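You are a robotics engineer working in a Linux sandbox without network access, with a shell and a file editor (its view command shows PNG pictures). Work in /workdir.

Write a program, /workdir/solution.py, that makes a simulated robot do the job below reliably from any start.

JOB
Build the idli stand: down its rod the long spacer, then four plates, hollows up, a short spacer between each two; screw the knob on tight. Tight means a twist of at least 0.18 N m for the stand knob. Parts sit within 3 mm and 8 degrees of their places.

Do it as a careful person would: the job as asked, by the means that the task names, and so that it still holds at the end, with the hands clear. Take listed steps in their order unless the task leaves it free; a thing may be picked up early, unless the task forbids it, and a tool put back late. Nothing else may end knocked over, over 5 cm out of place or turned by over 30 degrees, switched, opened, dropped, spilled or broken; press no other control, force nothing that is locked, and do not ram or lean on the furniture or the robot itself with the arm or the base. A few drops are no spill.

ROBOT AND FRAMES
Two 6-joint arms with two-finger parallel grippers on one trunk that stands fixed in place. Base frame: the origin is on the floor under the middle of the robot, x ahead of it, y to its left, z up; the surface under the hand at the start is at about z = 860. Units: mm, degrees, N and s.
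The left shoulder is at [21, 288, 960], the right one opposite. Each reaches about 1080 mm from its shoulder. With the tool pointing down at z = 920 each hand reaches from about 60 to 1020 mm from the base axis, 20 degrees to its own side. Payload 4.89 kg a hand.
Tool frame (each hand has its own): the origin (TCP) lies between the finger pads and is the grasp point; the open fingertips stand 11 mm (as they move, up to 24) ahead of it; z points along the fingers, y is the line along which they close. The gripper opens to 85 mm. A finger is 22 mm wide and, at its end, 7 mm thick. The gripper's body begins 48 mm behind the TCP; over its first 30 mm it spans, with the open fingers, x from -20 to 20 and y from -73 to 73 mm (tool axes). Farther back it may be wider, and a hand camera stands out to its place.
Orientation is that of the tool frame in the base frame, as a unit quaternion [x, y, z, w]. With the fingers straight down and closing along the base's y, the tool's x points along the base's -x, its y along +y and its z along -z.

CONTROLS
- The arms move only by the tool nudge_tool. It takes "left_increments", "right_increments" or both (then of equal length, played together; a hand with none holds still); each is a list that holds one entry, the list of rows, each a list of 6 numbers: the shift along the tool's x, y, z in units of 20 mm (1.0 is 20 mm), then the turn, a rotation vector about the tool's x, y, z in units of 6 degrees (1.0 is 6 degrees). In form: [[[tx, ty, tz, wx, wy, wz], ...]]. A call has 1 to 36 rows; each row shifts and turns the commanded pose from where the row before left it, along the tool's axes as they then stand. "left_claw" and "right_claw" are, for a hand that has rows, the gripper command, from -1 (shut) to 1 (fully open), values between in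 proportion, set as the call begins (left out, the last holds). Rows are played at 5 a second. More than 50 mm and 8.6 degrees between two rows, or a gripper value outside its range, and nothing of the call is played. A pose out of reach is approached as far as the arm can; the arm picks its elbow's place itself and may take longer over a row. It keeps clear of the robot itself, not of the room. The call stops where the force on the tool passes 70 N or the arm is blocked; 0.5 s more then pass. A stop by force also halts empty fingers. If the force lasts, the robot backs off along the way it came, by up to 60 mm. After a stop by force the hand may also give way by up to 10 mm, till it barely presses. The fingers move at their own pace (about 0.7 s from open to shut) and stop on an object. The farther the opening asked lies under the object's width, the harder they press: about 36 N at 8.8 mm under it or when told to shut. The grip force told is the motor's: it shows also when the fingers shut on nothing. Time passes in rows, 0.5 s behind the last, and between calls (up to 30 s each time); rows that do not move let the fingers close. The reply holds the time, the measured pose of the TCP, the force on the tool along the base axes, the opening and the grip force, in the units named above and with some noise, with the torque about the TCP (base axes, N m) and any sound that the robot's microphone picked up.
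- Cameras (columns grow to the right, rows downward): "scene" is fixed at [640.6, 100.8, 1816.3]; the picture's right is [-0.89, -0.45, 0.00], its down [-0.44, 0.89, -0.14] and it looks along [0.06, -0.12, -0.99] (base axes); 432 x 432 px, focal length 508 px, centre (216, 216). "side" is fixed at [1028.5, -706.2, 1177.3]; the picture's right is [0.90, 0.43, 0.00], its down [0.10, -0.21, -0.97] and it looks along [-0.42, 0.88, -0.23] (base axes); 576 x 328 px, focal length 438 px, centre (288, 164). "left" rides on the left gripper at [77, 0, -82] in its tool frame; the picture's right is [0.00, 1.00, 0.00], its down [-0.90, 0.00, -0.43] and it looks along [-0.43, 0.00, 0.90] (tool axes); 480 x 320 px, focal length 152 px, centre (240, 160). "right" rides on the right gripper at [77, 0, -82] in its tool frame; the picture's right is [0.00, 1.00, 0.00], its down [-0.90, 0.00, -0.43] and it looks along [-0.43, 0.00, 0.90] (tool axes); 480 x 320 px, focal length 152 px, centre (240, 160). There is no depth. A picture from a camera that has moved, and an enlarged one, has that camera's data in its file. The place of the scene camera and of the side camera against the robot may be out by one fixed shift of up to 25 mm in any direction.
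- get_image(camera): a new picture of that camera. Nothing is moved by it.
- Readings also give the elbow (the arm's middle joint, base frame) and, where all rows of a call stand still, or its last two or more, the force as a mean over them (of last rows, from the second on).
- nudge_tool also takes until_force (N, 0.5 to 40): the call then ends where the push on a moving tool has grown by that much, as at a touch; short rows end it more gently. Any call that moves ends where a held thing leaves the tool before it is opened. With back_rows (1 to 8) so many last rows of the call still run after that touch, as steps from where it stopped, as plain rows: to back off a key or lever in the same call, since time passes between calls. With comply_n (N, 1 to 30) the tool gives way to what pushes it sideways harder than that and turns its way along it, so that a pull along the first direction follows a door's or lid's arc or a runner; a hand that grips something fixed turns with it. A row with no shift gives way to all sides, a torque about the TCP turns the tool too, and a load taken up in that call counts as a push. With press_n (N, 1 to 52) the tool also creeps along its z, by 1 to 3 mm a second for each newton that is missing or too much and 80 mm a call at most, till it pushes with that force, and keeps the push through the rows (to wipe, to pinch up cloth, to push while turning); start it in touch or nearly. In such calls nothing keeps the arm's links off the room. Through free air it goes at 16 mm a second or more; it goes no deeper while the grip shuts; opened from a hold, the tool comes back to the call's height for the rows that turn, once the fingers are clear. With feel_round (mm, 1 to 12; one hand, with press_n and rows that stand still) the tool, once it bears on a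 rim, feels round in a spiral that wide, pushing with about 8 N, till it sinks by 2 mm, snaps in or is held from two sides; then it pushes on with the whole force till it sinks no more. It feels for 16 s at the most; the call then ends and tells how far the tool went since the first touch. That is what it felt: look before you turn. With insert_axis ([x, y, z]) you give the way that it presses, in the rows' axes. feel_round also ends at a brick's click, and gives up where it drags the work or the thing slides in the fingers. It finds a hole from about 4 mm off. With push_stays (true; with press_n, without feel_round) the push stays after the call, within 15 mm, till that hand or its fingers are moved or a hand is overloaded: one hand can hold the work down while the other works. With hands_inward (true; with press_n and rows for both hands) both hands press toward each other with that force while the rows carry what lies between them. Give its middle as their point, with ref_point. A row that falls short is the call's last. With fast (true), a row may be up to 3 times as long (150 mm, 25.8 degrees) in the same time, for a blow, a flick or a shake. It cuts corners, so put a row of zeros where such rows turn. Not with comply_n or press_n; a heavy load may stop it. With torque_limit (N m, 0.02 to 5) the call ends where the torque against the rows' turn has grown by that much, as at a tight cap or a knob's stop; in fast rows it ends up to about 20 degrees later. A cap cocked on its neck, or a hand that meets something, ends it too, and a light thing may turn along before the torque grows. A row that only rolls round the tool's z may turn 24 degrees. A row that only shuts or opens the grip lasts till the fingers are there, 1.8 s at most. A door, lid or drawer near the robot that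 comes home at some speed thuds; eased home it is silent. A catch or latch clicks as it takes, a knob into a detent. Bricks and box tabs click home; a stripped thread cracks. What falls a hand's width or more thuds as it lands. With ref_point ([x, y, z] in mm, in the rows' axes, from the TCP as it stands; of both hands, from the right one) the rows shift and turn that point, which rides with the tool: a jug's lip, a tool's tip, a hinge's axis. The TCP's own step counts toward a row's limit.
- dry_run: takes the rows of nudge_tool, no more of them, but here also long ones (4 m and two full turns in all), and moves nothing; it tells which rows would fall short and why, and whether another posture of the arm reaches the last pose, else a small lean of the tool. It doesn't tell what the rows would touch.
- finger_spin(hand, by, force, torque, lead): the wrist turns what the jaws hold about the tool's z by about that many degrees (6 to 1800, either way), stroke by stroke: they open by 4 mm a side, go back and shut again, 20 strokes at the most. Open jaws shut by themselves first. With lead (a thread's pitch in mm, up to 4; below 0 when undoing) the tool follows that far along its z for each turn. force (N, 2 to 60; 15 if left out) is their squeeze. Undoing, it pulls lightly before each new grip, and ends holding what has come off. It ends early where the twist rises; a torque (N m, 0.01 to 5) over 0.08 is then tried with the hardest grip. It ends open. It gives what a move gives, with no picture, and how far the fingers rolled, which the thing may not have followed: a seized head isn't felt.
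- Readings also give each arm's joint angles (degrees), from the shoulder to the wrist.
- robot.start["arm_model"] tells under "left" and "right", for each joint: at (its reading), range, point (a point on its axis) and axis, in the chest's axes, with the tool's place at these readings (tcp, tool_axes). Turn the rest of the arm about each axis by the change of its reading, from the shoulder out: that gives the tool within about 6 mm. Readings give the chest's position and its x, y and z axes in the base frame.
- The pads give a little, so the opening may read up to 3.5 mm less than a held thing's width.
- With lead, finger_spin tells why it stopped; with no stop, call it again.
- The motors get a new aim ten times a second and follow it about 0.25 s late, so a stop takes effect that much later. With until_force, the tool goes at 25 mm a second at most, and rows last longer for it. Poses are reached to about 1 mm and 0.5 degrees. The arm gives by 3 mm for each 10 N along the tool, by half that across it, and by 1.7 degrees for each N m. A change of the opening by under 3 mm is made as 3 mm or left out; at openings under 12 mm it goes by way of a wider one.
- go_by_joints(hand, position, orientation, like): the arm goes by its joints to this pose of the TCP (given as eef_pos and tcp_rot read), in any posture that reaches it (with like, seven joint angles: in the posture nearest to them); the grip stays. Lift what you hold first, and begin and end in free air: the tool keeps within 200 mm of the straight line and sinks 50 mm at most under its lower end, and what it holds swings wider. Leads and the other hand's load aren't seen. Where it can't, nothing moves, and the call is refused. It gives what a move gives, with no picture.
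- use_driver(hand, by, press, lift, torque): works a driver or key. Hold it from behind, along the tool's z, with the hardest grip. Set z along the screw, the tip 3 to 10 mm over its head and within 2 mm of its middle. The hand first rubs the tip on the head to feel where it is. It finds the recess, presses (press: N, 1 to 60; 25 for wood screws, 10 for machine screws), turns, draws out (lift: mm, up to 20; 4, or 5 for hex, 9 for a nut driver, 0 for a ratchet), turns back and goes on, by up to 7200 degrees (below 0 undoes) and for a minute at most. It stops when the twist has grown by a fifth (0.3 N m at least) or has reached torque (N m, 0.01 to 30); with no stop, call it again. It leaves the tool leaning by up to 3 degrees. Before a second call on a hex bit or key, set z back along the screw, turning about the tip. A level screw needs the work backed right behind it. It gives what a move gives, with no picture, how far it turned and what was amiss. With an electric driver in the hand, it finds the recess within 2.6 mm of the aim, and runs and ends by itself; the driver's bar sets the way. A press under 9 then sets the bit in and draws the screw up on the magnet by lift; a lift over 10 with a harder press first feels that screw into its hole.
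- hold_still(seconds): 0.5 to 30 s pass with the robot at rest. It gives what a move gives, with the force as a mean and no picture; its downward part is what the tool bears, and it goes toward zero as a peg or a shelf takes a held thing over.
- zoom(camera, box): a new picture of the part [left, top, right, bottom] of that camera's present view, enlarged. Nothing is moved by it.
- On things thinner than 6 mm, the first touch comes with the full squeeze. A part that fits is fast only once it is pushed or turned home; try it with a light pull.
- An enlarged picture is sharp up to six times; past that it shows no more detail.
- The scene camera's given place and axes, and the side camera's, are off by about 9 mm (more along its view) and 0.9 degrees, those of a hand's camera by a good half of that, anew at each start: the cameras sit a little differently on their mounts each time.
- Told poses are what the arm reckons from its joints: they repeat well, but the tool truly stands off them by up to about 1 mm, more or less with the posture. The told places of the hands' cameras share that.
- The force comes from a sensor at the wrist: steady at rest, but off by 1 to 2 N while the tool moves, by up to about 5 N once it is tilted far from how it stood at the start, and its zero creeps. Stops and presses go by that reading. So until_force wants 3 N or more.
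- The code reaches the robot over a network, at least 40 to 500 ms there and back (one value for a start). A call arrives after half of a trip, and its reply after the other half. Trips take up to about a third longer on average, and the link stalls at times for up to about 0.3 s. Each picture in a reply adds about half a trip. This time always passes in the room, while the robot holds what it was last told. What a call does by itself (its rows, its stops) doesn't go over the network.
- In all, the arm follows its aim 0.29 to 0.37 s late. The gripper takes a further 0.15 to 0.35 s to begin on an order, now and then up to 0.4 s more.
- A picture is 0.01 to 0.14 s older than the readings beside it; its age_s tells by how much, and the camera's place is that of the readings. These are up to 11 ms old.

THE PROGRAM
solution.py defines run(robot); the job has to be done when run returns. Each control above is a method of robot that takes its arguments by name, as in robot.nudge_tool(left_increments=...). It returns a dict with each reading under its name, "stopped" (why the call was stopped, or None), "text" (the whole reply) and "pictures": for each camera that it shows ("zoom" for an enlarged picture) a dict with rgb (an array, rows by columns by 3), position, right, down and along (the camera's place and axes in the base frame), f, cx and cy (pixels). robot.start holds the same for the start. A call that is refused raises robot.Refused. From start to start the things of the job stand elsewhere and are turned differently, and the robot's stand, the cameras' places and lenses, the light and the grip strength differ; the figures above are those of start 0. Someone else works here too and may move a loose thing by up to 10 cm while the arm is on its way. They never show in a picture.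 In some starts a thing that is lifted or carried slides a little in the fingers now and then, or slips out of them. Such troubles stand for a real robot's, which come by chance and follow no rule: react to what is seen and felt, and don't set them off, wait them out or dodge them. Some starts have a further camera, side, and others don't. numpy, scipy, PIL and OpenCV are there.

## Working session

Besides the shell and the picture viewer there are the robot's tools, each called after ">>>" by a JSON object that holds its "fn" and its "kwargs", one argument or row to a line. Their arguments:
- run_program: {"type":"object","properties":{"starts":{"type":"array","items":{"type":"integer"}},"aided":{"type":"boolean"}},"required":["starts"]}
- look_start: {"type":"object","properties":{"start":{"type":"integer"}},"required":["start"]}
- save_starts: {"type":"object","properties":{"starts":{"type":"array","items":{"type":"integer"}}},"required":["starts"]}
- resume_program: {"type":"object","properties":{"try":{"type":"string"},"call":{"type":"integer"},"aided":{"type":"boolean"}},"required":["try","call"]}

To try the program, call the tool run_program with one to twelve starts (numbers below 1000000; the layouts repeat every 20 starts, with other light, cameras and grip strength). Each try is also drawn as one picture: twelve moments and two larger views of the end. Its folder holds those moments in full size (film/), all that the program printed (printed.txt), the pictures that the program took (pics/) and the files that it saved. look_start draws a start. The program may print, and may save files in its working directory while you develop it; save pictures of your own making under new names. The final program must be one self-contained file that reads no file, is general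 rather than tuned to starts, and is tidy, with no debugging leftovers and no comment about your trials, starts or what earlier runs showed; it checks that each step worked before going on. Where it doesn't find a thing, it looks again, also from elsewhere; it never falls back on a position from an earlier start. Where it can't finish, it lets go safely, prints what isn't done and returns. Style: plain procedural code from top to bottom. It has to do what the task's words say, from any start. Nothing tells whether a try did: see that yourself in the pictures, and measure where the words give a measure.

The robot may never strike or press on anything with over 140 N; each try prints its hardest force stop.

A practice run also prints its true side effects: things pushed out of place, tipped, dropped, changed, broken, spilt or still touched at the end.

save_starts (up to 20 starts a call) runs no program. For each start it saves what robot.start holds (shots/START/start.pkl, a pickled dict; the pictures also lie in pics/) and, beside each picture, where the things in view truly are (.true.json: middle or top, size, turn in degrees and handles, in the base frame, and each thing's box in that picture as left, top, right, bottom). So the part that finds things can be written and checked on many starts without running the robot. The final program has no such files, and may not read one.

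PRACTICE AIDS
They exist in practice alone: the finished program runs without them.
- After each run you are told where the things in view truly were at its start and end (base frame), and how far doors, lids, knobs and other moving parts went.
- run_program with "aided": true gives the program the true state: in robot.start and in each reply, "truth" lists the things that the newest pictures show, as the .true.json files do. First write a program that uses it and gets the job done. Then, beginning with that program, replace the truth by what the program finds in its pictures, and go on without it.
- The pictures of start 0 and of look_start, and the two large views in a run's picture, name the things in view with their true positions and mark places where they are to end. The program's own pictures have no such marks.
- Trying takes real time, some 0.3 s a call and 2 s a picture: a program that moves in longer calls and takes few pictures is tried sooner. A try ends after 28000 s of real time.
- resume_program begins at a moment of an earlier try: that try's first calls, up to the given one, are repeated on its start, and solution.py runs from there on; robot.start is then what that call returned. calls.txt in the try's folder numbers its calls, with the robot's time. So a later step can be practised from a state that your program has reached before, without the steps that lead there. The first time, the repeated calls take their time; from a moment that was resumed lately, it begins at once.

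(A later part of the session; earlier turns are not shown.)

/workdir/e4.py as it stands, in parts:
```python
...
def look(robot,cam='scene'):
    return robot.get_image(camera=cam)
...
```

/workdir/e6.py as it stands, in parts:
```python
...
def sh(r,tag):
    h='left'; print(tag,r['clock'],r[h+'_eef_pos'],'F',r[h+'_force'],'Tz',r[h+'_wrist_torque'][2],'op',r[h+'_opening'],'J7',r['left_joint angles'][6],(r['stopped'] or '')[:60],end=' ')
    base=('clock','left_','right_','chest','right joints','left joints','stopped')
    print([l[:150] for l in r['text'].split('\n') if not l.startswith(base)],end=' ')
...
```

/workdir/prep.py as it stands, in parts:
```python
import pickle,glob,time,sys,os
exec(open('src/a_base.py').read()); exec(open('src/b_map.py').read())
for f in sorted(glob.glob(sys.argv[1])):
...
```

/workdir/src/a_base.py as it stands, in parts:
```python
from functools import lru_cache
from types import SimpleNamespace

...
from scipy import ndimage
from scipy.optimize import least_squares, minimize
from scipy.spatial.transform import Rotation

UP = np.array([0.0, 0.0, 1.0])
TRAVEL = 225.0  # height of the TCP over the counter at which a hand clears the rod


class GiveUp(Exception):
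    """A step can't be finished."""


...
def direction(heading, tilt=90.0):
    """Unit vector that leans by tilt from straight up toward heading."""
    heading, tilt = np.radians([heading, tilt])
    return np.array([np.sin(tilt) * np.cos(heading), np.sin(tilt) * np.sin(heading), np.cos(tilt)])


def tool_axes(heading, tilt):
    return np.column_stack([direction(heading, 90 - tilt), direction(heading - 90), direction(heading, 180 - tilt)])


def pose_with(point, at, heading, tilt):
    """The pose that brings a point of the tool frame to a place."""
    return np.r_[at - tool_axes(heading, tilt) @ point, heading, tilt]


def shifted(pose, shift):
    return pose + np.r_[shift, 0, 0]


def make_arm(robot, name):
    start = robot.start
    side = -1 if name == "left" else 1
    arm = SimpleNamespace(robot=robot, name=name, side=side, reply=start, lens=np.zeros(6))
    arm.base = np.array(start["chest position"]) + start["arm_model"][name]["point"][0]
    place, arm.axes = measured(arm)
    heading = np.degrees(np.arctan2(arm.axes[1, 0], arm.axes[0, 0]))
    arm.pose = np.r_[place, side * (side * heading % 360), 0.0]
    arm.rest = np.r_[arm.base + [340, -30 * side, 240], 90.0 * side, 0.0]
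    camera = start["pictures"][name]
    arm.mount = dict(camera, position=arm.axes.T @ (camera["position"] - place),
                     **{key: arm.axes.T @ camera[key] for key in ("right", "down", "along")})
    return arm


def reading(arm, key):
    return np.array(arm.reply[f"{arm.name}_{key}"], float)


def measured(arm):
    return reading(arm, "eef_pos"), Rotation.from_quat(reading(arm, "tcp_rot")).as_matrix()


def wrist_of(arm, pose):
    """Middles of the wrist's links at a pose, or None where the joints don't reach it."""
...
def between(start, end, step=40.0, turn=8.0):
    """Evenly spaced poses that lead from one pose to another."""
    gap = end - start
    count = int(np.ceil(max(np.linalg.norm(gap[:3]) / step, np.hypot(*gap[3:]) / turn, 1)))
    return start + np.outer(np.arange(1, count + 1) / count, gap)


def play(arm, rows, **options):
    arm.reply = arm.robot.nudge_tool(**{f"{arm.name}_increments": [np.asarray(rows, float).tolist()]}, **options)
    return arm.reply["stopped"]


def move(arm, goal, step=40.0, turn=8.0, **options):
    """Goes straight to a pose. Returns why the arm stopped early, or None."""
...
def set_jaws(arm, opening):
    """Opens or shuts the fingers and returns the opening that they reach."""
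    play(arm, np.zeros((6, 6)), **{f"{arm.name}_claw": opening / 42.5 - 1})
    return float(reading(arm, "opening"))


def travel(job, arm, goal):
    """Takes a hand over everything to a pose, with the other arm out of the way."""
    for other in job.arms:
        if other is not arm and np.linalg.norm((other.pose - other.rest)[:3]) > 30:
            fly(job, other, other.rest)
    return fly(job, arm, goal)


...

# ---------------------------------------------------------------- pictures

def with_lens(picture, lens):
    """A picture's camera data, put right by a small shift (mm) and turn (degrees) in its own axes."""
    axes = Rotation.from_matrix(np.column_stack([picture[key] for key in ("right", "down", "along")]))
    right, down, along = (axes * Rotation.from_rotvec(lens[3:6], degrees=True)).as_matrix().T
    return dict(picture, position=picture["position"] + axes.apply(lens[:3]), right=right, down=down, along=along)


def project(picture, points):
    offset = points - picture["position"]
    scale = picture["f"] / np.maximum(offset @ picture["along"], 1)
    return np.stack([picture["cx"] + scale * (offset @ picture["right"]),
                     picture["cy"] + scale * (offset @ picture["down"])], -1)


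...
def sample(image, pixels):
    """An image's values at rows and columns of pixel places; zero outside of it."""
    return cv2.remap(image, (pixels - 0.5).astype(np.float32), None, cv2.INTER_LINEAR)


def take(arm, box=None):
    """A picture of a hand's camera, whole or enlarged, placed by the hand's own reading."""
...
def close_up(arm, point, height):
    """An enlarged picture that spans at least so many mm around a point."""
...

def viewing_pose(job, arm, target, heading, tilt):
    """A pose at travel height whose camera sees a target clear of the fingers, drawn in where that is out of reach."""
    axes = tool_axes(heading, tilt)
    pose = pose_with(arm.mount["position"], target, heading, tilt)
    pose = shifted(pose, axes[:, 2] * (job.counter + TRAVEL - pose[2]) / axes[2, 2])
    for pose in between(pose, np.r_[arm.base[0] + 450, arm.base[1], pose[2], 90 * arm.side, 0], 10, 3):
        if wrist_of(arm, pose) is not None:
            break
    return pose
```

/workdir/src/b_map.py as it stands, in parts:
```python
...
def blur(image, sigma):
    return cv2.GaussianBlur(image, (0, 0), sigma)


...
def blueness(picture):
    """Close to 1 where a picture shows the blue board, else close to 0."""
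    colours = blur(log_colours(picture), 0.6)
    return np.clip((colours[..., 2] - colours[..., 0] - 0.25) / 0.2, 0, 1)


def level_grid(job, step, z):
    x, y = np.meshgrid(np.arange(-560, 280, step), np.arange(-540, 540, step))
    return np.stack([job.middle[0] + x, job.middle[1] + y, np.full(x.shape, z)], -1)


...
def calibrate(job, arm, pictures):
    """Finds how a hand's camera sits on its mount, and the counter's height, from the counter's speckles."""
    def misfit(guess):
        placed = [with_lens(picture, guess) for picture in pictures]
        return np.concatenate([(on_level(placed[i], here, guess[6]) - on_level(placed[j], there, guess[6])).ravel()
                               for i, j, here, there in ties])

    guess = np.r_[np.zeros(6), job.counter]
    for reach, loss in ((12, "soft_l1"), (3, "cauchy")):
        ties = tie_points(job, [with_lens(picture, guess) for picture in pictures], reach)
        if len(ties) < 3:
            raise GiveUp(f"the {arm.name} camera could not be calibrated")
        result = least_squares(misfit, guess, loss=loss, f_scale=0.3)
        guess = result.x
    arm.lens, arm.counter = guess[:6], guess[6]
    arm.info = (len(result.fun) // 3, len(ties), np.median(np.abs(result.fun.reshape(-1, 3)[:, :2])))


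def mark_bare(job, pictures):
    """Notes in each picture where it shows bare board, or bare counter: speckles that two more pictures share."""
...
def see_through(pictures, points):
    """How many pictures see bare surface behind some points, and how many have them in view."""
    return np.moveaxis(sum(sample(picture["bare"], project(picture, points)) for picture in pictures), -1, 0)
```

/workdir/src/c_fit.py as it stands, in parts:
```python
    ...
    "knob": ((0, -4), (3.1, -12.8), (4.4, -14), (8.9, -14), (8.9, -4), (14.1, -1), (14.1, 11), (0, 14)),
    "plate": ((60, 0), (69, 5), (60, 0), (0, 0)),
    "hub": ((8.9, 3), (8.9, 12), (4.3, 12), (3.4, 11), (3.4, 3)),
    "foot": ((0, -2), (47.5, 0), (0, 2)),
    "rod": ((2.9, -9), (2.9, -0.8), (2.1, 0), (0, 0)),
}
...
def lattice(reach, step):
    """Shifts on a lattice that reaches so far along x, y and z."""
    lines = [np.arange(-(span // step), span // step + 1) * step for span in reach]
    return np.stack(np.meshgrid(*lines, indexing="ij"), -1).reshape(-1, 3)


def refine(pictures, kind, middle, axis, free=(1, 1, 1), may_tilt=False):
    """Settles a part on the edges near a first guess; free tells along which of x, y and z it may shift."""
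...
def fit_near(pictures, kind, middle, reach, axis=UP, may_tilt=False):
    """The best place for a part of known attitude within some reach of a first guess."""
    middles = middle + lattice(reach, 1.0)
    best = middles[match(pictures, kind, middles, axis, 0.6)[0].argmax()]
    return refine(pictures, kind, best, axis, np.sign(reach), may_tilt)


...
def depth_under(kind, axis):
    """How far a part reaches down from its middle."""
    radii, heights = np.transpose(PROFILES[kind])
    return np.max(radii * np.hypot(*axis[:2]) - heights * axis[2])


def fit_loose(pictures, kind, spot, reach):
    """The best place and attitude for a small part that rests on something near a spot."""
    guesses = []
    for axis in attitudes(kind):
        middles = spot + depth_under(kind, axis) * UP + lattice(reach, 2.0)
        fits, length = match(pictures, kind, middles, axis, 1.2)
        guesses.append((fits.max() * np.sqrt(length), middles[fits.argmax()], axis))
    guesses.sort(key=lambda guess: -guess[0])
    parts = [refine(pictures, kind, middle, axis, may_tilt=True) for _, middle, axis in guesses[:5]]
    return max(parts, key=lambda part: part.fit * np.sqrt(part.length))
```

```bash
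cd /workdir && python3 - <<'E'
s=open('src/c_fit.py').read()
s=s.replace('''    "plate": ((60, 0), (69, 5), (60, 0), (0, 0)),
''','''    "plate": ((66, -12), (69.3, 3), (65, -0.5), (8.9, -0.5), (8.9, 12), (4.3, 12), (3.4, 11), (3.4, -12)),
''').replace('''    "foot": ((0, -2), (47.5, 0), (0, 2)),
''','')
open('src/c_fit.py','w').write(s)
s=open('src/a_base.py').read()
a=s.index("def viewing_pose")
s=s[:a]+'''def viewing_pose(job, arm, target, heading, tilt):
    """The pose at travel height whose camera sees a target clear of the fingers."""
    forward = tool_axes(heading, tilt)[:, 2]
    pose = pose_with(arm.mount["position"], target, heading, tilt)
    return shifted(pose, forward * (job.counter + TRAVEL - pose[2]) / forward[2])


def overlook(job, arm, target, heading, tilt):
    """A whole picture of a target's surroundings, from as near to the viewing pose as the arm gets."""
    handy = np.r_[arm.base[0] + 450, arm.base[1], job.counter + TRAVEL, 90 * arm.side, 0]
    poses = between(viewing_pose(job, arm, target, heading, tilt), handy, 10, 3)
    travel(job, arm, next(pose for pose in poses if wrist_of(arm, pose) is not None))
    return take(arm)


def look_round(job, target, height):
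    """Close-ups of a target from three directions that the stand leaves open."""
    options = []
    for arm in job.arms:
        for heading, tilt in product(arm.side * np.arange(40, 360, 20), (35, 20, 0)):
            pose = viewing_pose(job, arm, target, heading, tilt)
            sight = -tool_axes(heading, tilt)[:, 2]
            ray = target + np.outer(np.arange(0, 200, 10), sight)
            hidden = job.rod is not None and np.hypot(*(target - job.rod)[:2]) > 70 and np.any(
                (np.hypot(*(ray - job.rod)[:, :2].T) < 80) & (ray[:, 2] < job.top))
            if wrist_of(arm, pose) is not None and not hidden:
                options.append((arm, pose, sight))
    nearest = min(job.arms, key=lambda arm: np.linalg.norm(target - arm.base))
    chosen = []

    def worth(option):
        arm, pose, sight = option
        apart = min([np.linalg.norm(sight - other[2]) for other in chosen] + [0.6])
        return apart + 0.2 * (arm is nearest) + pose[4] / 300 - abs(pose[3] - 60 * arm.side) / 1500

    for _ in range(min(3, len(options))):
        chosen.append(max(options, key=worth))
    pictures = []
    for arm, pose, _ in sorted(chosen, key=lambda option: (option[0].side, abs(option[1][3] - option[0].pose[3]))):
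        travel(job, arm, pose)
        pictures.append(close_up(arm, target, height))
    return pictures


'''
s=s.replace("from types import SimpleNamespace","from itertools import product\nfrom types import SimpleNamespace").replace("from scipy.optimize import least_squares, minimize","from scipy.optimize import least_squares")
s=s.replace('''UP = np.array([0.0, 0.0, 1.0])
''','''# Lengths are in mm, angles in degrees, forces in N.
UP = np.array([0.0, 0.0, 1.0])
COUNTER = 860.0  # rough height of the counter; the cameras measure it
BOARD = 8.0  # thickness of the parts board
FOOT, ROD = 12.0, 153.5  # heights of the foot's top and of the rod's tip over the stand's underside
''').replace('''

class GiveUp''','''TIGHT = 0.25  # N m, with a margin over the 0.18 asked

ORDER = ["long spacer"] + ["plate", "short spacer"] * 3 + ["plate", "knob"]
SMALL = ("long spacer", "short spacer", "knob")
# half: half the height; radius: the largest; width: where it is gripped; mouth: the bore's lower end, from the middle;
# shape: what the camera sees of it in the hand; grip, tilt: the lowest finger corner, from the middle, and the tool's lean
SIZES = {
    "long spacer": SimpleNamespace(half=13, radius=8, width=16, mouth=-13, shape="long spacer", grip=0, tilt=50),
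    "short spacer": SimpleNamespace(half=7, radius=8, width=16, mouth=-7, shape="short spacer", grip=-5.5, tilt=45),
    "plate": SimpleNamespace(half=12, radius=69, width=18, mouth=-4, shape="hub", grip=1, tilt=45),
    "knob": SimpleNamespace(half=14, radius=14.5, width=29, mouth=-14, shape="knob"),
}


class GiveUp''')
open('src/a_base.py','w').write(s)
s=open('src/b_map.py').read()
s=s.replace('''    arm.lens, arm.counter = guess[:6], guess[6]
    arm.info = (len(result.fun) // 3, len(ties), np.median(np.abs(result.fun.reshape(-1, 3)[:, :2])))
''','''    arm.lens, arm.counter = guess[:6], guess[6]
''').replace('''        result = least_squares(misfit, guess, loss=loss, f_scale=0.3)
        guess = result.x
''','''        guess = least_squares(misfit, guess, loss=loss, f_scale=0.3).x
''')
s+='''

def trace_board(job, pictures):
    """Finds the blue board's outline in some pictures. Returns whether it is there."""
    grid = level_grid(job, 2.0, job.counter + BOARD)
    votes = sum(sample(blueness(picture), project(picture, grid)) for picture in pictures)
    patches, count = ndimage.label(ndimage.binary_opening(votes > max(0.7, 0.2 * len(pictures)), iterations=2))
    areas = np.bincount(patches.ravel())[1:] * 4
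    if count == 0 or areas.max() < 30000:
        return False
    outline = cv2.minAreaRect(np.float32(grid[patches == areas.argmax() + 1][:, :2]))
    job.board = SimpleNamespace(middle=np.array(outline[0]), half=np.array(outline[1]) / 2,
                                axes=np.array([direction(outline[2])[:2], direction(outline[2] + 90)[:2]]))
    return True


def off_board(job, points):
    """How far points lie outside the board's outline; below zero inside."""
    return (np.abs((points[..., :2] - job.board.middle) @ job.board.axes.T) - job.board.half).max(-1)


def floor_at(job, points, margin=0.0):
    return job.counter + BOARD * (off_board(job, points) < margin)


def find_board(job):
    for x, y in ((700, 100), (700, 400), (450, 200), (900, 200)):
        pictures = [overlook(job, arm, np.array([x, -y * arm.side, job.counter]), 60 * arm.side, 30) for arm in job.arms]
        job.middle = np.array([x + 150.0, 0.0])
        if trace_board(job, pictures):
            job.middle = job.board.middle
            return
    raise GiveUp("the parts board was not found")


def round_patches(job, pictures, heights, inner, outer):
    """Places where something hides the surface out to the inner radius and not from the outer one on, clearest first."""
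    radii = 2 * np.hypot(*np.mgrid[-45:46, -45:46])
    core, rim = np.float32(radii <= inner), np.float32((radii >= outer) & (radii <= outer + 7))
    scores = []
    for height in heights:
        grid = level_grid(job, 2.0, height)
        bare, seen = see_through(pictures, grid)
        scores.append(cv2.filter2D((seen - bare) / (seen + 0.3), -1, core / core.sum() - rim / rim.sum()))
    score = blur(np.max(scores, 0), 1.5)
    peaks = (score == ndimage.maximum_filter(score, int(outer))) & (score > 0.25) & (grid[..., 0] > job.front - 5)
    return grid[peaks][np.argsort(-score[peaks])]


def trace_front(job, pictures):
    """Finds the counter's front edge."""
    grid = level_grid(job, 5.0, job.counter)
    bare_share = (see_through(pictures, grid)[0] > 2).mean(0)
    job.front = grid[0, np.argmax(bare_share > 0.2), 0]


def map_clutter(job, pictures):
    """Columns (x, y, radius, top) that enclose all that isn't a known part, as far as the pictures bound it."""
    cells = level_grid(job, 12.0, job.counter)
    blocked = cells[..., 0] > job.front + 40
    for middle, radius in [(part.middle, reach_of(part)) for part in job.parts] + [(job.rod, 69)]:
        blocked &= np.hypot(*(cells - middle).T[:2]).T > radius + 12
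    tops = cells[..., 2].copy()
    for height in range(12, 220, 10):
        blocked &= see_through(pictures, cells + height * UP)[0] < 1.2
        tops[blocked] = job.counter + height + 5
    job.clutter = np.dstack([cells[..., :2], np.full(tops.shape, 10.0), tops])[tops > job.counter]


'''
open('src/b_map.py','w').write(s)
E
cat > src/d_find.py <<'E'


# ---------------------------------------------------------------- finding the parts

def lean_of(part):
    """Degrees by which a part is off standing upright."""
    return np.degrees(np.arccos(np.clip(part.axis[2], -1, 1)))


def reach_of(part):
    """The radius of a part's footprint."""
    size = SIZES[part.kind]
    return size.radius if lean_of(part) < 8 else np.hypot(size.radius, size.half)


def apart(first, second):
    return np.hypot(*(first - second)[..., :2].T)


def missing(job, kind):
    return job.to_do.count(kind) > sum(part.kind == kind for part in job.parts)


def enlist(job, part):
    """Adds a part that was seen to the loose parts, if it is a new one. Returns whether it is."""
    if part.fit < 0.7 or not missing(job, part.kind) or apart(part.middle, job.rod) < 12:
        return False
    if any(apart(part.middle, other.middle) < 12 for other in job.parts):
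        return False
    if part.kind != "knob" and part.kind != "plate" and part.axis[2] < 0:
        part.axis = -part.axis
    resting = floor_at(job, part.middle) + SIZES[part.kind].half
    if lean_of(part) < 5 and abs(part.middle[2] - resting) < 3:
        part.middle, part.axis = np.r_[part.middle[:2], resting], UP
    job.parts.append(part)
    return True


def inspect(job, spot, kind):
    """Takes a close look at a spot where a plate, or else any small part, may lie. Returns whether a new part does."""
    if kind == "plate":
        middle = np.r_[spot[:2], floor_at(job, spot, 30) + 12]
        pictures = look_round(job, middle, 170)
        return bool(pictures) and enlist(job, fit_near(pictures, kind, middle, (14, 14, 5), may_tilt=True))
    spot = np.r_[spot[:2], floor_at(job, spot)]
    pictures = look_round(job, spot + 12 * UP, 100)
    reach = (12, 12, 8 * (abs(off_board(job, spot)) < 25))
    parts = [fit_loose(pictures, kind, spot + lattice(reach, 2.0)) for kind in SMALL if pictures]
    return bool(parts) and enlist(job, max(parts, key=lambda part: part.fit * np.sqrt(part.length)))


def inspect_dish(job, middle):
    """Looks for small parts that have fallen into a plate or onto the foot, given the middle of its deck."""
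    pictures = look_round(job, middle + 8 * UP, 170)
    spots = middle + lattice((60, 60, 8), 2.0)
    spots = spots[(np.abs(apart(spots, middle) - 38) < 22) & (spots[:, 2] < middle[2] + 3)]
    for kind in SMALL:
        if pictures and missing(job, kind):
            enlist(job, fit_loose(pictures, kind, spots))


def find_stand(job, pictures):
    """Finds the rod's tip, by way of the foot or of the top plate."""
    plates = 4 - job.to_do.count("plate")
    level, radius = (job.base + FOOT + 33 + 30 * (plates - 1), 69) if plates else (job.base + 8, 48)
    job.rod = None
    for spot in round_patches(job, pictures, [level], radius - 3, radius + 3)[:4]:
        guess = np.r_[spot[:2], floor_at(job, spot, 20) + ROD]
        close = look_round(job, guess, 50)
        tip = fit_near(close, "rod", guess, (12, 12, 4)) if close else None
        if tip is not None and tip.fit > 0.55:
            job.rod = tip.middle
            job.top += floor_at(job, spot, 20) - job.base
            job.base = floor_at(job, spot, 20)
            return True
    return False


def survey(job, shift):
    """Looks the counter over with both hands, for the stand, for the parts that are missing, and for clutter."""
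    pictures = []
    for arm in job.arms:
        own = []
        for x, y, heading, tilt in ((-280, 330, 110, 0), (-120, 200, 150, 0), (-30, 160, 100, 10), (-110, 60, 70, 40),
                                    (30, 120, 50, 25), (-170, 150, 45, 5), (-150, 330, 70, 15)):
            target = np.r_[job.middle + shift + [x, -y * arm.side], job.counter]
            own.append(overlook(job, arm, target, heading * arm.side, tilt))
        if arm.counter is None:
            calibrate(job, arm, own)
            own = [with_lens(picture, arm.lens) for picture in own]
        pictures += own
    job.counter = np.mean([arm.counter for arm in job.arms])
    mark_bare(job, pictures)
    trace_board(job, pictures)
    trace_front(job, pictures)
    if job.rod is None and not find_stand(job, pictures):
        return
    board = job.counter + BOARD
    for spot in round_patches(job, pictures, [board + 15], 66, 72)[:8]:
        plates = [part.middle for part in job.parts if part.kind == "plate"]
        if missing(job, "plate") and min(apart(spot, middle) for middle in plates + [job.rod]) > 90:
            inspect(job, spot, "plate")
    misses = 0
    for spot in round_patches(job, pictures, [board + 4, board + 14, board + 26], 6, 18):
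        taken = apart(spot, job.rod) < 48 or any(apart(spot, part.middle) < reach_of(part) for part in job.parts)
        if not taken and misses < 6 and any(missing(job, kind) for kind in SMALL):
            misses += not inspect(job, spot, None)
    plates = 4 - job.to_do.count("plate")
    decks = [np.r_[job.rod[:2], job.base + FOOT + (30 * plates if plates else 0)]]
    for deck in decks + [part.middle for part in job.parts if part.kind == "plate"]:
        if any(missing(job, kind) for kind in SMALL):
            inspect_dish(job, deck)
    map_clutter(job, pictures)


def next_part(job, kind):
    """The loose part of a kind that lies nearest to the stand; looks for it, if need be from other places too."""
    for shift in ((0, 0), (-90, -120), (-90, 120), None):
        parts = [part for part in job.parts if part.kind == kind]
        if parts and job.rod is not None and not job.changed:
            return min(parts, key=lambda part: apart(part.middle, job.rod))
        if shift is not None:
            survey(job, np.array(shift))
            job.changed = False
    raise GiveUp("the stand was not found" if job.rod is None else f"no {kind} was found")
E
python3 - <<'E'
s=open('/workdir/src/c_fit.py').read()
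s=s.replace('''def fit_loose(pictures, kind, spot, reach):
    """The best place and attitude for a small part that rests on something near a spot."""''','''def fit_loose(pictures, kind, spots):
    """The best place and attitude for a small part that rests on one of some spots."""''').replace("middles = spot + depth_under(kind, axis) * UP + lattice(reach, 2.0)","middles = spots + depth_under(kind, axis) * UP")
open('/workdir/src/c_fit.py','w').write(s)
E
cat > src/e_plan.py <<'E'


# ---------------------------------------------------------------- planning grips

CORNER = np.array([-11.0, 0.0, 24.3])  # the fingers' lowest corner in the tool frame, at a positive tilt
KNOB_HOLD = np.array([0.0, 0.0, 20.7])  # the knob's middle in the tool frame while it is screwed on


@lru_cache(maxsize=None)
def hand_balls(opening):
    """Balls (x, y, z, radius) in the tool frame that enclose the hand."""
    half = opening / 2
    balls = [(0, 0, z, 40) for z in (-115, -145, -175, -205)] + [(0, 0, -242, 52), (84, 0, -96, 22), (58, 0, -115, 12)]
    for x, y in product((-1, 1), repeat=2):
        balls += [(6 * x, y * (half + 4), 18, 5), (6 * x, y * (half + 5), 3, 7), (10 * x, y * (half + 10), -18, 10),
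                  (8 * x, y * (half + 22), -35, 12), (-45, 8 * y, -100 + 9 * x, 14), (0, y * (39 + 17 * x), -66, 20)]
    return np.array(balls, float)


def obstacles(job, near, without=None, stand=True):
    """Columns (x, y, radius, top) around a place: the clutter, the stand and the loose parts."""
    columns = []
    plates = [part.middle for part in job.parts if part.kind == "plate"]
    if stand:
        stacked = 4 - job.to_do.count("plate")
        columns += [(*job.rod[:2], 3, job.rod[2]), (*job.rod[:2], 9, job.top), (*job.rod[:2], 48, job.base + FOOT - 4)]
        plates += [np.r_[job.rod[:2], job.base + FOOT + 30 * stacked]] * (stacked > 0)
    for middle in plates:
        columns += [(*(middle + 66 * direction(heading))[:2], 5, middle[2] + 3) for heading in range(0, 360, 8)]
        columns.append((*middle[:2], 66, middle[2] - 12))
    for part in job.parts:
        if part is not without:
            radius = 9 if part.kind == "plate" else reach_of(part)
            columns.append((*part.middle[:2], radius, part.middle[2] + depth_under(part.kind, -part.axis)))
    columns = np.vstack([np.reshape(columns, (-1, 4)), job.clutter])
    return columns[apart(columns[:, :3], near) < 400]


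def room(job, arm, pose, opening, columns):
    """The gap, up to 20 mm, between the hand and what stands about; below zero where a pose can't be taken."""
    wrist = wrist_of(arm, pose)
    if wrist is None or wrist_of(arm, overhead(job, pose)) is None:
        return -1.0
    balls = hand_balls(opening)
    middles = np.vstack([pose[:3] + balls[:, :3] @ tool_axes(*pose[3:]).T, wrist])
    radii = np.r_[balls[:, 3], np.full(len(wrist), 52)]
    heights = middles[:, 2] - radii - floor_at(job, middles, radii)
    if np.any(heights < np.where(radii < 6, 0, 5)):
        return -1.0
    sideways = np.hypot(middles[:, :1] - columns[:, 0], middles[:, 1:2] - columns[:, 1]) - columns[:, 2]
    gaps = np.hypot(np.maximum(sideways, 0), np.maximum(middles[:, 2:] - columns[:, 3], 0)) - radii[:, None]
    return gaps.min(initial=20.0)


def ranked(job, arm, poses, opening, columns):
    """Those of some poses that leave the hand room, with a score for room and ease, the best first."""
    gaps = [room(job, arm, pose, opening, columns) for pose in poses]
    scored = [(gap - abs(pose[3] - 65 * arm.side) / 25, pose) for gap, pose in zip(gaps, poses) if gap > 1.5]
    return sorted(scored, key=lambda entry: -entry[0])


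def jaw_gap(kind):
    """The opening with which the fingers go round a part, or leave it."""
    return SIZES[kind].width + 13


def sighting_pose(job, kind, pose):
    """A pose short of the rod from which its tip shows past the part in the hand."""
    return shifted(overhead(job, pose), -direction(pose[3]) * (130 if kind == "plate" else 70))


def plan_threading(job, part):
    """A hand and its poses for taking an upright spacer or plate and for seating it, or None."""
    size = SIZES[part.kind]
    seat = np.r_[job.rod[:2], job.top - size.mouth]
    plans = []
    for arm in job.arms:
        picks, puts = (
            ranked(job, arm, [pose_with(CORNER, middle + size.grip * UP, heading, size.tilt)
                              for heading in arm.side * np.arange(0, 400, 10)],
                   jaw_gap(part.kind), obstacles(job, middle, part, stand=middle is not seat))
            for middle in (part.middle, seat))
        for (first, pick), (second, put) in product(picks[:6], puts[:6]):
            way = between(overhead(job, pick), sighting_pose(job, part.kind, put))
            if all(wrist_of(arm, pose) is not None for pose in way):
                plans.append((first + second, arm, pick, put))
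    return max(plans, key=lambda plan: plan[0])[1:] if plans else None


def stroke_range(arm, place):
    """The highest and the lowest heading at which the upright tool can stand at a place, or None."""
    headings = [heading for heading in arm.side * np.arange(-90, 450, 5)
                if wrist_of(arm, np.r_[place, heading, 0]) is not None]
    return (max(headings) - 5, min(headings) + 5) if len(headings) > 20 else None


def screwing_arms(job):
    return [arm for arm in job.arms if stroke_range(arm, job.rod + 95 * UP)]


def plan_screwing(job, part):
    """A hand and its pose for taking the upright knob from above, or None."""
    plans = []
    for arm in screwing_arms(job):
        poses = [pose_with(KNOB_HOLD, part.middle, heading, 0) for heading in arm.side * np.arange(0, 400, 10)]
        for score, pick in ranked(job, arm, poses, jaw_gap("knob"), obstacles(job, part.middle, part))[:1]:
            plans.append((score - np.linalg.norm(job.rod - arm.base) / 50, arm, pick))
    return max(plans, key=lambda plan: plan[0])[1:] if plans else None


def free_spots(job, part):
    """Level, roomy places for setting a part down, the roomiest first."""
    spots = level_grid(job, 40.0, 0.0).reshape(-1, 3)
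    spots = spots[(np.abs(off_board(job, spots)) > 40) & (spots[:, 0] > job.front + 100) & (apart(spots, job.rod) < 400)]
    spots[:, 2] = floor_at(job, spots)
    scored = []
    for spot in spots:
        columns = obstacles(job, spot, part)
        gap = min((apart(columns[:, :3], spot) - columns[:, 2]).min(initial=120), 120)
        screwable = any(stroke_range(arm, spot + TRAVEL * UP) for arm in screwing_arms(job))
        if gap > reach_of(part) + 25 and (part.kind != "knob" or screwable):
            scored.append((gap + 40 * (off_board(job, spot) < 0) - apart(spot, part.middle) / 10, spot))
    return [spot for _, spot in sorted(scored, key=lambda entry: -entry[0])[:8]]


def holding_point(part, first_tilt, second_tilt, second_axis):
    """Where in the tool frame to hold a part's middle, so that the fingers clear the surface before and after a turn."""
    if part.kind == "knob":
        return np.array([0.0, 0.0, 18.0])
    if part.kind == "plate":
        return CORNER - tool_axes(0, first_tilt).T @ UP
    # The middle is kept as deep between the pads as two bounds allow; the part may drop a little when let go.
    points = np.array([0, 0, 14.0]) + lattice((16, 0, 16), 0.5)
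    for tilt, depth in ((first_tilt, depth_under(part.kind, part.axis) - 1.5),
                        (second_tilt, depth_under(part.kind, second_axis) + 2.5)):
        up = tool_axes(0, tilt).T @ UP
        points = points[points @ up - min(up @ CORNER, up @ (CORNER * [-1, 1, 1])) <= depth]
    return min(points, key=lambda point: np.linalg.norm(point - [0, 0, 14]), default=None)


def plan_shift(job, part):
    """A hand and its poses for setting a part down on a free spot, upright if one grip allows that, or None."""
    lean, bearing = lean_of(part), np.degrees(np.arctan2(part.axis[1], part.axis[0]))
    spots, opening = free_spots(job, part), jaw_gap(part.kind)
    around = {None: obstacles(job, part.middle, part)} | {i: obstacles(job, spot, part) for i, spot in enumerate(spots)}
    options = []
    for arm in job.arms:
        headings = arm.side * np.arange(0, 400, 20) if min(lean, 180 - lean) < 8 else bearing + 180 * np.arange(-3, 4)
        for heading, tilt in product(headings, (45,) if part.kind == "plate" else range(-45, 61, 15)):
            # Raising the tool's tilt takes as much off the part's lean toward the heading.
            toward = np.degrees(np.arctan2(part.axis @ direction(heading), part.axis[2]))
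            goals = [(0, 100), (toward, 0)]
            goals += [(90, 50), (-90, 50)] * int(lean > 100) if part.kind == "knob" else [(180, 100), (-180, 100)]
            for goal, merit in goals:
                after = np.clip(tilt + toward - goal, -45, 60)
                hold = holding_point(part, tilt, after, direction(0, goal))
                if abs(tilt + toward - goal - after) > 6 or hold is None:
                    continue
                pick = pose_with(hold, part.middle, heading, tilt)
                for score, _ in ranked(job, arm, [pick], opening, around[None]):
                    options.append((merit + score - (abs(tilt - 10) + abs(after - 10)) / 20, arm, pick, hold, after, goal))
    for _, arm, pick, hold, after, goal in sorted(options, key=lambda option: -option[0]):
        for i, spot in enumerate(spots):
            middle = spot + depth_under(part.kind, direction(0, goal)) * UP
            puts = [pose_with(hold, middle + 4 * UP, heading, after) for heading in arm.side * np.arange(40, 160, 20)]
            for _, put in ranked(job, arm, puts, opening, around[i]):
                if all(wrist_of(arm, pose) is not None for pose in between(overhead(job, pick), overhead(job, put))):
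                    return arm, pick, put, spot
    return None
E
cat > src/f_act.py <<'E'


# ---------------------------------------------------------------- handling the parts

def holds(arm, kind):
    return abs(reading(arm, "opening") - SIZES[kind].width + 1) < 3.5


def feel(arm, goal, force=5.0):
    """Goes to a pose slowly and stops at a touch. Returns how far short of it the hand ends."""
    move(arm, goal, step=5, until_force=force)
    return np.linalg.norm((arm.pose - goal)[:3])


def pick_up(job, arm, part, pose):
    """Checks that a part is still there, takes it and lifts it. Returns the pose of the grip, or None."""
    size = SIZES[part.kind]
    job.parts = [other for other in job.parts if other is not part]
    travel(job, arm, overhead(job, pose))
    set_jaws(arm, jaw_gap(part.kind) + 12)
    feel(arm, shifted(pose, 35 * UP), 8)
    seen = fit_near([close_up(arm, part.middle + (size.half - 3) * part.axis, 55)], size.shape, part.middle, (5, 5, 0), part.axis)
    if seen.fit < 0.55:
        fly(job, arm, overhead(job, pose))
        return None
    pose, part.middle = shifted(pose, seen.middle - part.middle), seen.middle
    set_jaws(arm, jaw_gap(part.kind))
    move(arm, shifted(pose, 30 * UP))
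    short = feel(arm, pose)
    if short > 0.7:
        move(arm, shifted(arm.pose, 0.7 * UP))
    if short < 6:
        set_jaws(arm, 0)
    if short >= 6 or not holds(arm, part.kind):
        let_go(job, arm, part.kind)
        return None
    pose = arm.pose
    arm.load = part.kind
    if job.to_do.count("plate") < 4:
        overlap = 69 + reach_of(part) + 6 - apart(part.middle, job.rod)
        if overlap > 0 and part.middle[2] < job.base + 30:
            move(arm, shifted(pose, np.r_[overlap * (part.middle - job.rod)[:2] / apart(part.middle, job.rod), 4]), step=8)
    move(arm, overhead(job, arm.pose), step=CARRY)
    return pose


def let_go(job, arm, kind):
    """Opens the fingers round a part and takes the hand up and away."""
    set_jaws(arm, jaw_gap(kind))
    arm.load = None
    move(arm, shifted(arm.pose, 30 * UP), step=10)
    move(arm, overhead(job, arm.pose))


def set_down(job, arm, kind, pose):
    """Sets the part in the hand down by touch, at about a pose, if it is still held."""
    travel(job, arm, overhead(job, pose), CARRY)
    if holds(arm, kind):
        feel(arm, shifted(pose, -8 * UP), 4)
    let_go(job, arm, kind)


def track_down(job, kind, spot):
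    """Looks for a part where it should be; if it isn't there, the whole counter is due for a new look."""
    inspect(job, spot, kind)
    job.changed |= missing(job, kind)


def shift_part(job, part):
    """Sets a part that can't be used as it lies down on a free spot, turned toward upright."""
    plan = plan_shift(job, part)
    if plan is None:
        raise GiveUp(f"the {part.kind} lies where no hand can take it")
    arm, pick, put, spot = plan
    if pick_up(job, arm, part, pick) is None or not holds(arm, part.kind):
        spot = part.middle
    else:
        set_down(job, arm, part.kind, put)
    arm.load = None
    track_down(job, part.kind, spot)


def in_hand(arm, kind, hold):
    """The mouth of the held part's bore in the tool frame; None if the part is gone or has slid too far."""
    size = SIZES[kind]
    place, axes = measured(arm)
    due = place + axes @ hold
    if not holds(arm, kind):
        return None
    seen = fit_near([close_up(arm, due + (size.half - 3) * UP, 45)], size.shape, due, (4, 4, 10), may_tilt=kind == "knob")
    if kind == "plate":
        seen = refine([close_up(arm, due, 170)], kind, seen.middle, UP, may_tilt=True)
    if seen.fit < 0.4 or apart(seen.middle, due) > 3 or abs(seen.middle - due)[2] > 4 or lean_of(seen) > (2, 6)[kind == "knob"]:
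        return None
    return axes.T @ (seen.middle + size.mouth * seen.axis - place)


def sight_rod(job, arm, poses):
    """The rod's tip as the hand's own camera sees it from some poses, or None."""
    pictures = []
    for pose in poses:
        move(arm, pose, step=CARRY)
        pictures.append(close_up(arm, job.rod, 45))
    tip = fit_near(pictures, "rod", job.rod, (8, 8, 3))
    return tip.middle if tip.fit > 0.55 else None


def lower_on_rod(arm, seat_z):
    """Lowers the hand to a height, and gives way to the side where the part catches. Returns how far short it ends."""
    free = reading(arm, "force")
    for _ in range(10):
        feel(arm, np.r_[arm.pose[:2], seat_z - 5, arm.pose[3:]], 4)
        short = arm.pose[2] - seat_z
        if short < 3.5 or reading(arm, "opening") < 10:
            break
        push = (reading(arm, "force") - free)[:2]
        move(arm, shifted(arm.pose, np.r_[0.5 * push / max(np.linalg.norm(push), 0.5), 1.5]))
    return short


def is_seated(job, kind):
    """Whether a part shows on top of the stack, in its place."""
    size = SIZES[kind]
    due = np.r_[job.rod[:2], job.top - size.mouth]
    pictures = look_round(job, due + size.half * UP, 50)
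    seen = fit_near(pictures, size.shape, due, (4, 4, 4))
    return seen.fit > 0.6 and abs(seen.middle - due)[2] < 2.5


def thread(job, part, arm, pick, put):
    """Takes a spacer or plate and lowers it down the rod. Returns whether it has come to sit in its place."""
    kind, size = part.kind, SIZES[part.kind]
    pick = pick_up(job, arm, part, pick)
    if pick is None:
        track_down(job, kind, part.middle)
        return False
    hold = tool_axes(*pick[3:]).T @ (part.middle - pick[:3])
    sighting = sighting_pose(job, kind, put)
    sideways = 35 * direction(put[3] + 90)
    for _ in range(3):
        if not holds(arm, kind):
            break
        tip = sight_rod(job, arm, [shifted(sighting, sideways), shifted(sighting, -sideways)])
        mouth = in_hand(arm, kind, hold)
        if tip is None and holds(arm, kind):
            set_down(job, arm, kind, pick)
            job.rod, job.changed = None, True
            return False
        if mouth is None:
            break
        job.rod = tip
        above = pose_with(mouth, tip + 15 * UP, *put[3:])
        move(arm, overhead(job, above), step=CARRY)
        move(arm, above, step=CARRY)
        to_seat = tip[2] - job.top
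        short = lower_on_rod(arm, above[2] - 15 - to_seat)
        if short < to_seat - 8 and holds(arm, kind):
            set_jaws(arm, jaw_gap(kind))
            arm.load = None
            feel(arm, shifted(arm.pose, -50 * tool_axes(*put[3:])[:, 2]), 8)
            if is_seated(job, kind):
                return True
            raise GiveUp(f"the {kind} doesn't sit in its place")
        move(arm, overhead(job, arm.pose), step=CARRY)
    if holds(arm, kind):
        set_down(job, arm, kind, pick)
    arm.load = None
    track_down(job, kind, part.middle)
    return False


def twist(arm, angle, step, **options):
    """Turns the upright tool clockwise, as seen from above. Returns why it stopped early, or None."""
    count = int(np.ceil(angle / step))
    stopped = play(arm, [[0, 0, 0, 0, 0, angle / count / 6]] * count, **options)
    place, arm.axes = measured(arm)
    heading = np.degrees(np.arctan2(arm.axes[1, 0], arm.axes[0, 0]))
    arm.pose = np.r_[place, arm.pose[3] - (arm.pose[3] - heading + 10) % 360 + 10, 0]
    return stopped


def regrip(arm, pose):
    """Lets go of the knob on the rod, winds the wrist back to a pose and shuts the fingers again."""
    set_jaws(arm, jaw_gap("knob"))
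    move(arm, shifted(arm.pose, 8 * UP))
    move(arm, shifted(pose, 4 * UP), turn=20)
    move(arm, pose)
    rest = reading(arm, "wrist_torque")[2]
    set_jaws(arm, 0)
    return rest


def screw_on(job, part, arm, pick):
    """Takes the knob, runs it down the thread and tightens it. Returns whether it sits tight."""
    pick = pick_up(job, arm, part, pick)
    tip = None
    if pick is not None and holds(arm, "knob"):
        first, last = stroke_range(arm, job.rod + 95 * UP)
        poses = [np.r_[job.rod + 95 * UP, heading, 0] for heading in (first - 180, first)]
        travel(job, arm, poses[0], CARRY)
        tip = sight_rod(job, arm, poses)
        if tip is None and holds(arm, "knob"):
            set_down(job, arm, "knob", pick)
            job.rod, job.changed = None, True
            return False
    if tip is None or in_hand(arm, "knob", KNOB_HOLD) is None:
        if arm.load and holds(arm, "knob"):
            set_down(job, arm, "knob", pick)
        arm.load = None
        track_down(job, "knob", part.middle)
        return False
    job.rod = tip
    seated = pose_with(KNOB_HOLD, np.r_[tip[:2], job.top + 14], first, 0)
    on_tip = tip[2] - 3 - job.top
    move(arm, shifted(seated, (on_tip + 15) * UP), step=CARRY)
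    lower_on_rod(arm, seated[2] + on_tip - 2)
    for stroke in range(12):
        stopped = twist(arm, arm.pose[3] - last, 15, press_n=10, torque_limit=0.12)
        arm.load = None
        height = arm.pose[2] - seated[2]
        rest = regrip(arm, shifted(seated, np.clip(height, 0, on_tip) * UP))
        if stopped and height < 2.5:
            break
    torques = []
    for _ in range(20):
        twist(arm, 4, 2, press_n=18, push_stays=True)
        torques.append(abs(reading(arm, "wrist_torque")[2] - rest))
        if len(torques) > 1 and min(torques[-2:]) > TIGHT:
            break
    let_go(job, arm, "knob")
    if len(torques) < 2 or np.sort(torques)[-2] < 0.21 or not is_seated(job, "knob"):
        raise GiveUp("the knob is not tight")
    return True


def put_on(job, kind):
    """Gets the next part onto the rod, whatever befalls it on the way."""
    for _ in range(14):
        part = next_part(job, kind)
        plan = None
        if lean_of(part) < 8:
            plan = plan_screwing(job, part) if kind == "knob" else plan_threading(job, part)
        if plan is None:
            shift_part(job, part)
        elif screw_on(job, part, *plan) if kind == "knob" else thread(job, part, *plan):
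            job.top += SIZES[kind].half - SIZES[kind].mouth
            return
    raise GiveUp(f"the {kind} could not be put on")


def run(robot):
    job = SimpleNamespace(arms=[make_arm(robot, "left"), make_arm(robot, "right")], to_do=list(ORDER), parts=[],
                          counter=COUNTER, base=COUNTER + BOARD, top=COUNTER + BOARD + FOOT, rod=None, changed=True)
    try:
        find_board(job)
        while job.to_do:
            put_on(job, job.to_do[0])
            job.to_do.pop(0)
        print("The stand is built and its knob is tight.")
    except GiveUp as trouble:
        print(f"Not finished: {trouble}. Still to be put on: {', '.join(job.to_do)}.")
    for arm in job.arms:
        fly(job, arm, arm.rest)
E
python3 - <<'E'
s=open('/workdir/src/a_base.py').read()
a=s.index("def travel(job"); b=s.index("# ---------------------------------------------------------------- pictures")
s=s[:a]+'''def overhead(job, pose):
    """A pose, raised to travel height if it is lower."""
    return np.r_[pose[:2], max(pose[2], job.counter + TRAVEL), pose[3:]]


def fly(job, arm, goal, step=40.0):
    """Takes a hand up, over everything and down to a pose."""
    start, end = overhead(job, arm.pose), overhead(job, goal)
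    route = [start, end, goal]
    if any(wrist_of(arm, pose) is None for pose in between(start, end)):
        route[1:1] = [np.r_[arm.rest[:3], pose[3], 0] for pose in (start, end)]
    for pose in route:
        if np.abs(pose - arm.pose).max() > 1.5 and move(arm, pose, step):
            return


def travel(job, arm, goal, step=40.0):
    """Flies a hand to a pose, with the other arm out of the way."""
    for other in job.arms:
        if other is not arm and np.linalg.norm((other.pose - other.rest)[:3]) > 30:
            fly(job, other, other.rest)
    fly(job, arm, goal, step)


'''+s[b:]
s=s.replace("reply=start, lens=np.zeros(6))","reply=start, lens=np.zeros(6), counter=None, load=None)")
s=s.replace("TIGHT = 0.25","CARRY = 15.0  # step per row with a part in the hand\nTIGHT = 0.25")
open('/workdir/src/a_base.py','w').write(s)
E
cat > dev.py <<'E'


# ======================= development logging (not part of the final program)
import time as _time, pickle as _pickle
np.set_printoptions(precision=1,suppress=True,linewidth=220)
_G=SimpleNamespace(truth=[],clock=0,depth=0,calls=0,log=None,job=None)
_NAME={'knob':'stand knob','long spacer':'long spacer','short spacer':'short spacer','plate':'idli plate','hub':'idli plate','rod':'idli stand foot'}
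def _say(*a):
    print('%4d %5.0f'%(_G.calls,_G.clock),'  '*_G.depth+' '.join(str(x) for x in a),file=_G.log,flush=True)
def _fmt(x):
    if isinstance(x,SimpleNamespace):
        if hasattr(x,'side'): return x.name
        if hasattr(x,'fit'):
            s='%s@%s lean%.1f fit%.2f'%(x.kind,x.middle,lean_of(x),x.fit)
            T=[t for t in _G.truth if t['name']==_NAME[x.kind]]
            if T:
                off=np.array([0,0,77.2 if x.kind=='rod' else 0])
                t=min(T,key=lambda t:np.linalg.norm(t['centre']+off-x.middle)); s+=' (err%s T%s)'%(x.middle-t['centre']-off,t['tilt'])
            return s
        return ''
    if isinstance(x,(tuple,list)): return '('+','.join(_fmt(v) for v in x)+')' if len(x)<8 else '[..]'
    if isinstance(x,dict): return 'pic'
    if isinstance(x,np.ndarray) and x.size>12: return '[..]'
    if isinstance(x,(float,np.floating)): return '%.2f'%x
    return str(x)[:60] if isinstance(x,str) else str(x)
def _wrap(name,enter=False,extra=None):
    f=globals()[name]
    def g(*a,**k):
        if enter: _say('>',name,*[_fmt(v) for v in a]); _G.depth+=1
        t=_time.process_time()
        try: r=f(*a,**k)
        finally:
            if enter: _G.depth-=1
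        dt=_time.process_time()-t
        _say('<' if enter else '-',name,*([] if enter else [_fmt(v) for v in a[1:2]]),'=',_fmt(r),extra(*a) if extra else '','%.0fs'%dt if dt>2 else '')
        return r
    globals()[name]=g
def _state(arm,*a): return 'at%s F%s Tz%.2f op%s'%(measured(arm)[0],reading(arm,'force'),reading(arm,'wrist_torque')[2],reading(arm,'opening'))
for _n in ('survey','pick_up','set_down','shift_part','thread','screw_on','track_down','inspect','inspect_dish','is_seated','in_hand'): _wrap(_n,True)
for _n in ('fit_near','fit_loose','plan_threading','plan_screwing','plan_shift','enlist'): _wrap(_n)
for _n in ('feel','twist','regrip','lower_on_rod'): _wrap(_n,extra=_state)
_wrap('calibrate',extra=lambda job,arm,p:'%s %.2f'%(np.round(arm.lens,2).tolist(),arm.counter))
_wrap('trace_board',extra=lambda job,p:(job.board.middle,job.board.half) if hasattr(job,'board') else '')
_wrap('trace_front',extra=lambda job,p:job.front)
_wrap('map_clutter',extra=lambda job,p:len(job.clutter))
class _Robot:
    def __init__(s,r): s.r=r; s.start=r.start; s.Refused=r.Refused
    def __getattr__(s,n):
        def f(**k):
            r=getattr(s.r,n)(**k); _G.calls+=1; _G.clock=r.get('clock',_G.clock)
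            if r.get('pictures'): _G.truth=r.get('truth',[])
            st=r.get('stopped')
            if st and 'as much as was asked' not in st and 'torque grew' not in st: _say('!! STOP',st[:150])
            for l in r['text'].split('\n'):
                if not l.startswith(('clock','left_','right_','chest','stopped','right joints','left joints')) and n=='nudge_tool' and l.strip(): _say('| ',l[:200])
            return r
        return f
_run=run
def run(robot):
    _G.log=open('log.txt','w'); _run(_Robot(robot)); print('cpu %.0f'%_time.process_time())
E
cat > build.sh <<'E'
cat src/head.txt src/[a-z]_*.py > final.py; cat final.py dev.py > solution.py; python3 -m pyflakes final.py 2>/dev/null; python3 -c "exec(open('solution.py').read())"; wc -l final.py
E
cat > src/head.txt <<'E'
"""Builds the idli stand: long spacer, four plates with short spacers between them, and the knob screwed on tight.

The hand cameras are calibrated on the counter's speckles and survey it. Each part is found by fitting its edges,
set upright if it isn't, taken, checked in the hand, and lowered down the rod by touch. A part that has moved or
slipped is looked for again.
"""
E
sh build.sh
```

```text
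1125 final.py
```

>>> {"fn": "run_program", "kwargs": {
  "starts": [5,6],
  "aided": true
}}

```text
start 5: the program ran to its end; ended at 1179 s after 583 calls; force stops 0; side effects: none; picture: runs/014_start5/film.png
truly, at the start (base frame, mm): long spacer middle [625.0, 110.0, 881.0], turned -90.0 degrees; idli plate middle [600.0, 375.0, 880.0], turned -90.0 degrees; short spacer middle [565.0, 50.0, 875.0], turned -90.0 degrees; idli plate middle [760.0, 410.0, 880.0], turned -7.0 degrees; short spacer middle [582.0, 1.0, 875.0], turned -5.0 degrees; idli plate middle [750.0, 200.0, 880.0], turned -40.0 degrees; short spacer middle [565.0, 110.0, 875.0], turned -90.0 degrees; idli plate middle [768.0, 11.0, 880.0], turned 91.0 degrees; stand knob middle [626.0, -57.0, 882.0], turned 119.0 degrees; coconut half middle [590.0, -240.0, 885.0], turned -90.0 degrees; rolling pin middle [700.0, 535.0, 879.0], turned -90.0 degrees; idli stand foot middle [600.0, 200.0, 944.0], turned -90.0 degrees; peanut meal bowl middle [550.0, -340.0, 879.0], turned -90.0 degrees; coconut scraper crank middle [810.0, -177.0, 970.0], turned to 0.0 degrees (shut 0.0, open 360.0); blue parts board middle [675.0, 200.0, 864.0], turned -90.0 degrees; round rolling board middle [635.0, 700.0, 877.0], turned -90.0 degrees
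truly, at the end (base frame, mm): long spacer middle [603.0, 200.0, 893.0], turned -177.0 degrees; idli plate middle [603.0, 200.0, 940.0], turned -122.0 degrees; short spacer middle [603.0, 200.0, 959.0], turned -122.0 degrees; idli plate middle [603.0, 200.0, 1000.0], turned -76.0 degrees; short spacer middle [603.0, 200.0, 989.0], turned -43.0 degrees; idli plate middle [603.0, 199.0, 910.0], turned -75.0 degrees; short spacer middle [603.0, 199.0, 929.0], turned -133.0 degrees; idli plate middle [603.0, 200.0, 970.0], turned 83.0 degrees; stand knob middle [603.0, 199.0, 1026.0], turned 54.0 degrees; peanut meal bowl middle [550.0, -340.0, 879.0], turned -90.0 degrees; spice box lid middle [650.0, -530.0, 932.0], turned -90.0 degrees; round spice box middle [650.0, -530.0, 888.0], turned -90.0 degrees; coconut half middle [590.0, -240.0, 885.0], turned -90.0 degrees; rolling pin middle [700.0, 535.0, 879.0], turned -90.0 degrees
truly, parts that move: coconut scraper crank turns from 0 (shut) to 360 (open) degrees: 0 at the start, 0 to 0 on the way, 0 at the end; lime press lever turns from 0 (shut) to 100 (open) degrees: 100 at the start, 100 to 100 on the way, 100 at the end; coffee mill crank turns from 0 (shut) to 360 (open) degrees: 0 at the start, 0 to 0 on the way, 0 at the end; puri press lid turns from 0 (shut) to 100 (open) degrees: 100 at the start, 100 to 100 on the way, 100 at the end
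The stand is built and its knob is tight.
cpu 21

start 6: the program ran to its end; ended at 1773 s after 683 calls; force stops 0; side effects: none; picture: runs/014_start6/film.png
truly, at the start (base frame, mm): long spacer middle [725.0, 10.0, 881.0], turned -90.0 degrees; idli plate middle [700.0, 275.0, 880.0], turned -90.0 degrees; short spacer middle [665.0, -50.0, 875.0], turned -90.0 degrees; idli plate middle [850.0, 275.0, 880.0], turned -65.0 degrees; short spacer middle [665.0, -110.0, 875.0], turned -90.0 degrees; idli plate middle [850.0, 100.0, 880.0], turned -40.0 degrees; short spacer middle [665.0, 10.0, 875.0], turned -90.0 degrees; idli plate middle [850.0, -75.0, 880.0], turned -15.0 degrees; stand knob middle [736.0, -58.0, 882.0], turned -92.0 degrees; idli stand foot middle [700.0, 100.0, 944.0], turned -90.0 degrees; coconut half middle [690.0, -340.0, 885.0], turned -90.0 degrees; peanut meal bowl middle [650.0, -440.0, 879.0], turned -90.0 degrees; blue parts board middle [775.0, 100.0, 864.0], turned -90.0 degrees
truly, at the end (base frame, mm): long spacer middle [701.0, 100.0, 893.0], turned -78.0 degrees; idli plate middle [701.0, 100.0, 940.0], turned -82.0 degrees; short spacer middle [701.0, 100.0, 959.0], turned -96.0 degrees; idli plate middle [701.0, 100.0, 1000.0], turned -104.0 degrees; short spacer middle [701.0, 100.0, 989.0], turned -80.0 degrees; idli plate middle [701.0, 100.0, 910.0], turned -37.0 degrees; short spacer middle [701.0, 100.0, 929.0], turned -96.0 degrees; idli plate middle [701.0, 100.0, 970.0], turned 10.0 degrees; stand knob middle [701.0, 100.0, 1026.0], turned -102.0 degrees; peanut meal bowl middle [650.0, -440.0, 879.0], turned -90.0 degrees; coconut half middle [690.0, -340.0, 885.0], turned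 -90.0 degrees
truly, parts that move: third top prep drawer slides from 0 (shut) to 290 (open) mm: 0 at the start, 0 to 0 on the way, 0 at the end; coconut scraper crank turns from 0 (shut) to 360 (open) degrees: 0 at the start, 0 to 0 on the way, 0 at the end; lime press lever turns from 0 (shut) to 100 (open) degrees: 100 at the start, 100 to 100 on the way, 100 at the end; coffee mill crank turns from 0 (shut) to 360 (open) degrees: 0 at the start, 0 to 0 on the way, 0 at the end; puri press lid turns from 0 (shut) to 100 (open) degrees: 100 at the start, 100 to 100 on the way, 100 at the end
The stand is built and its knob is tight.
cpu 25
```

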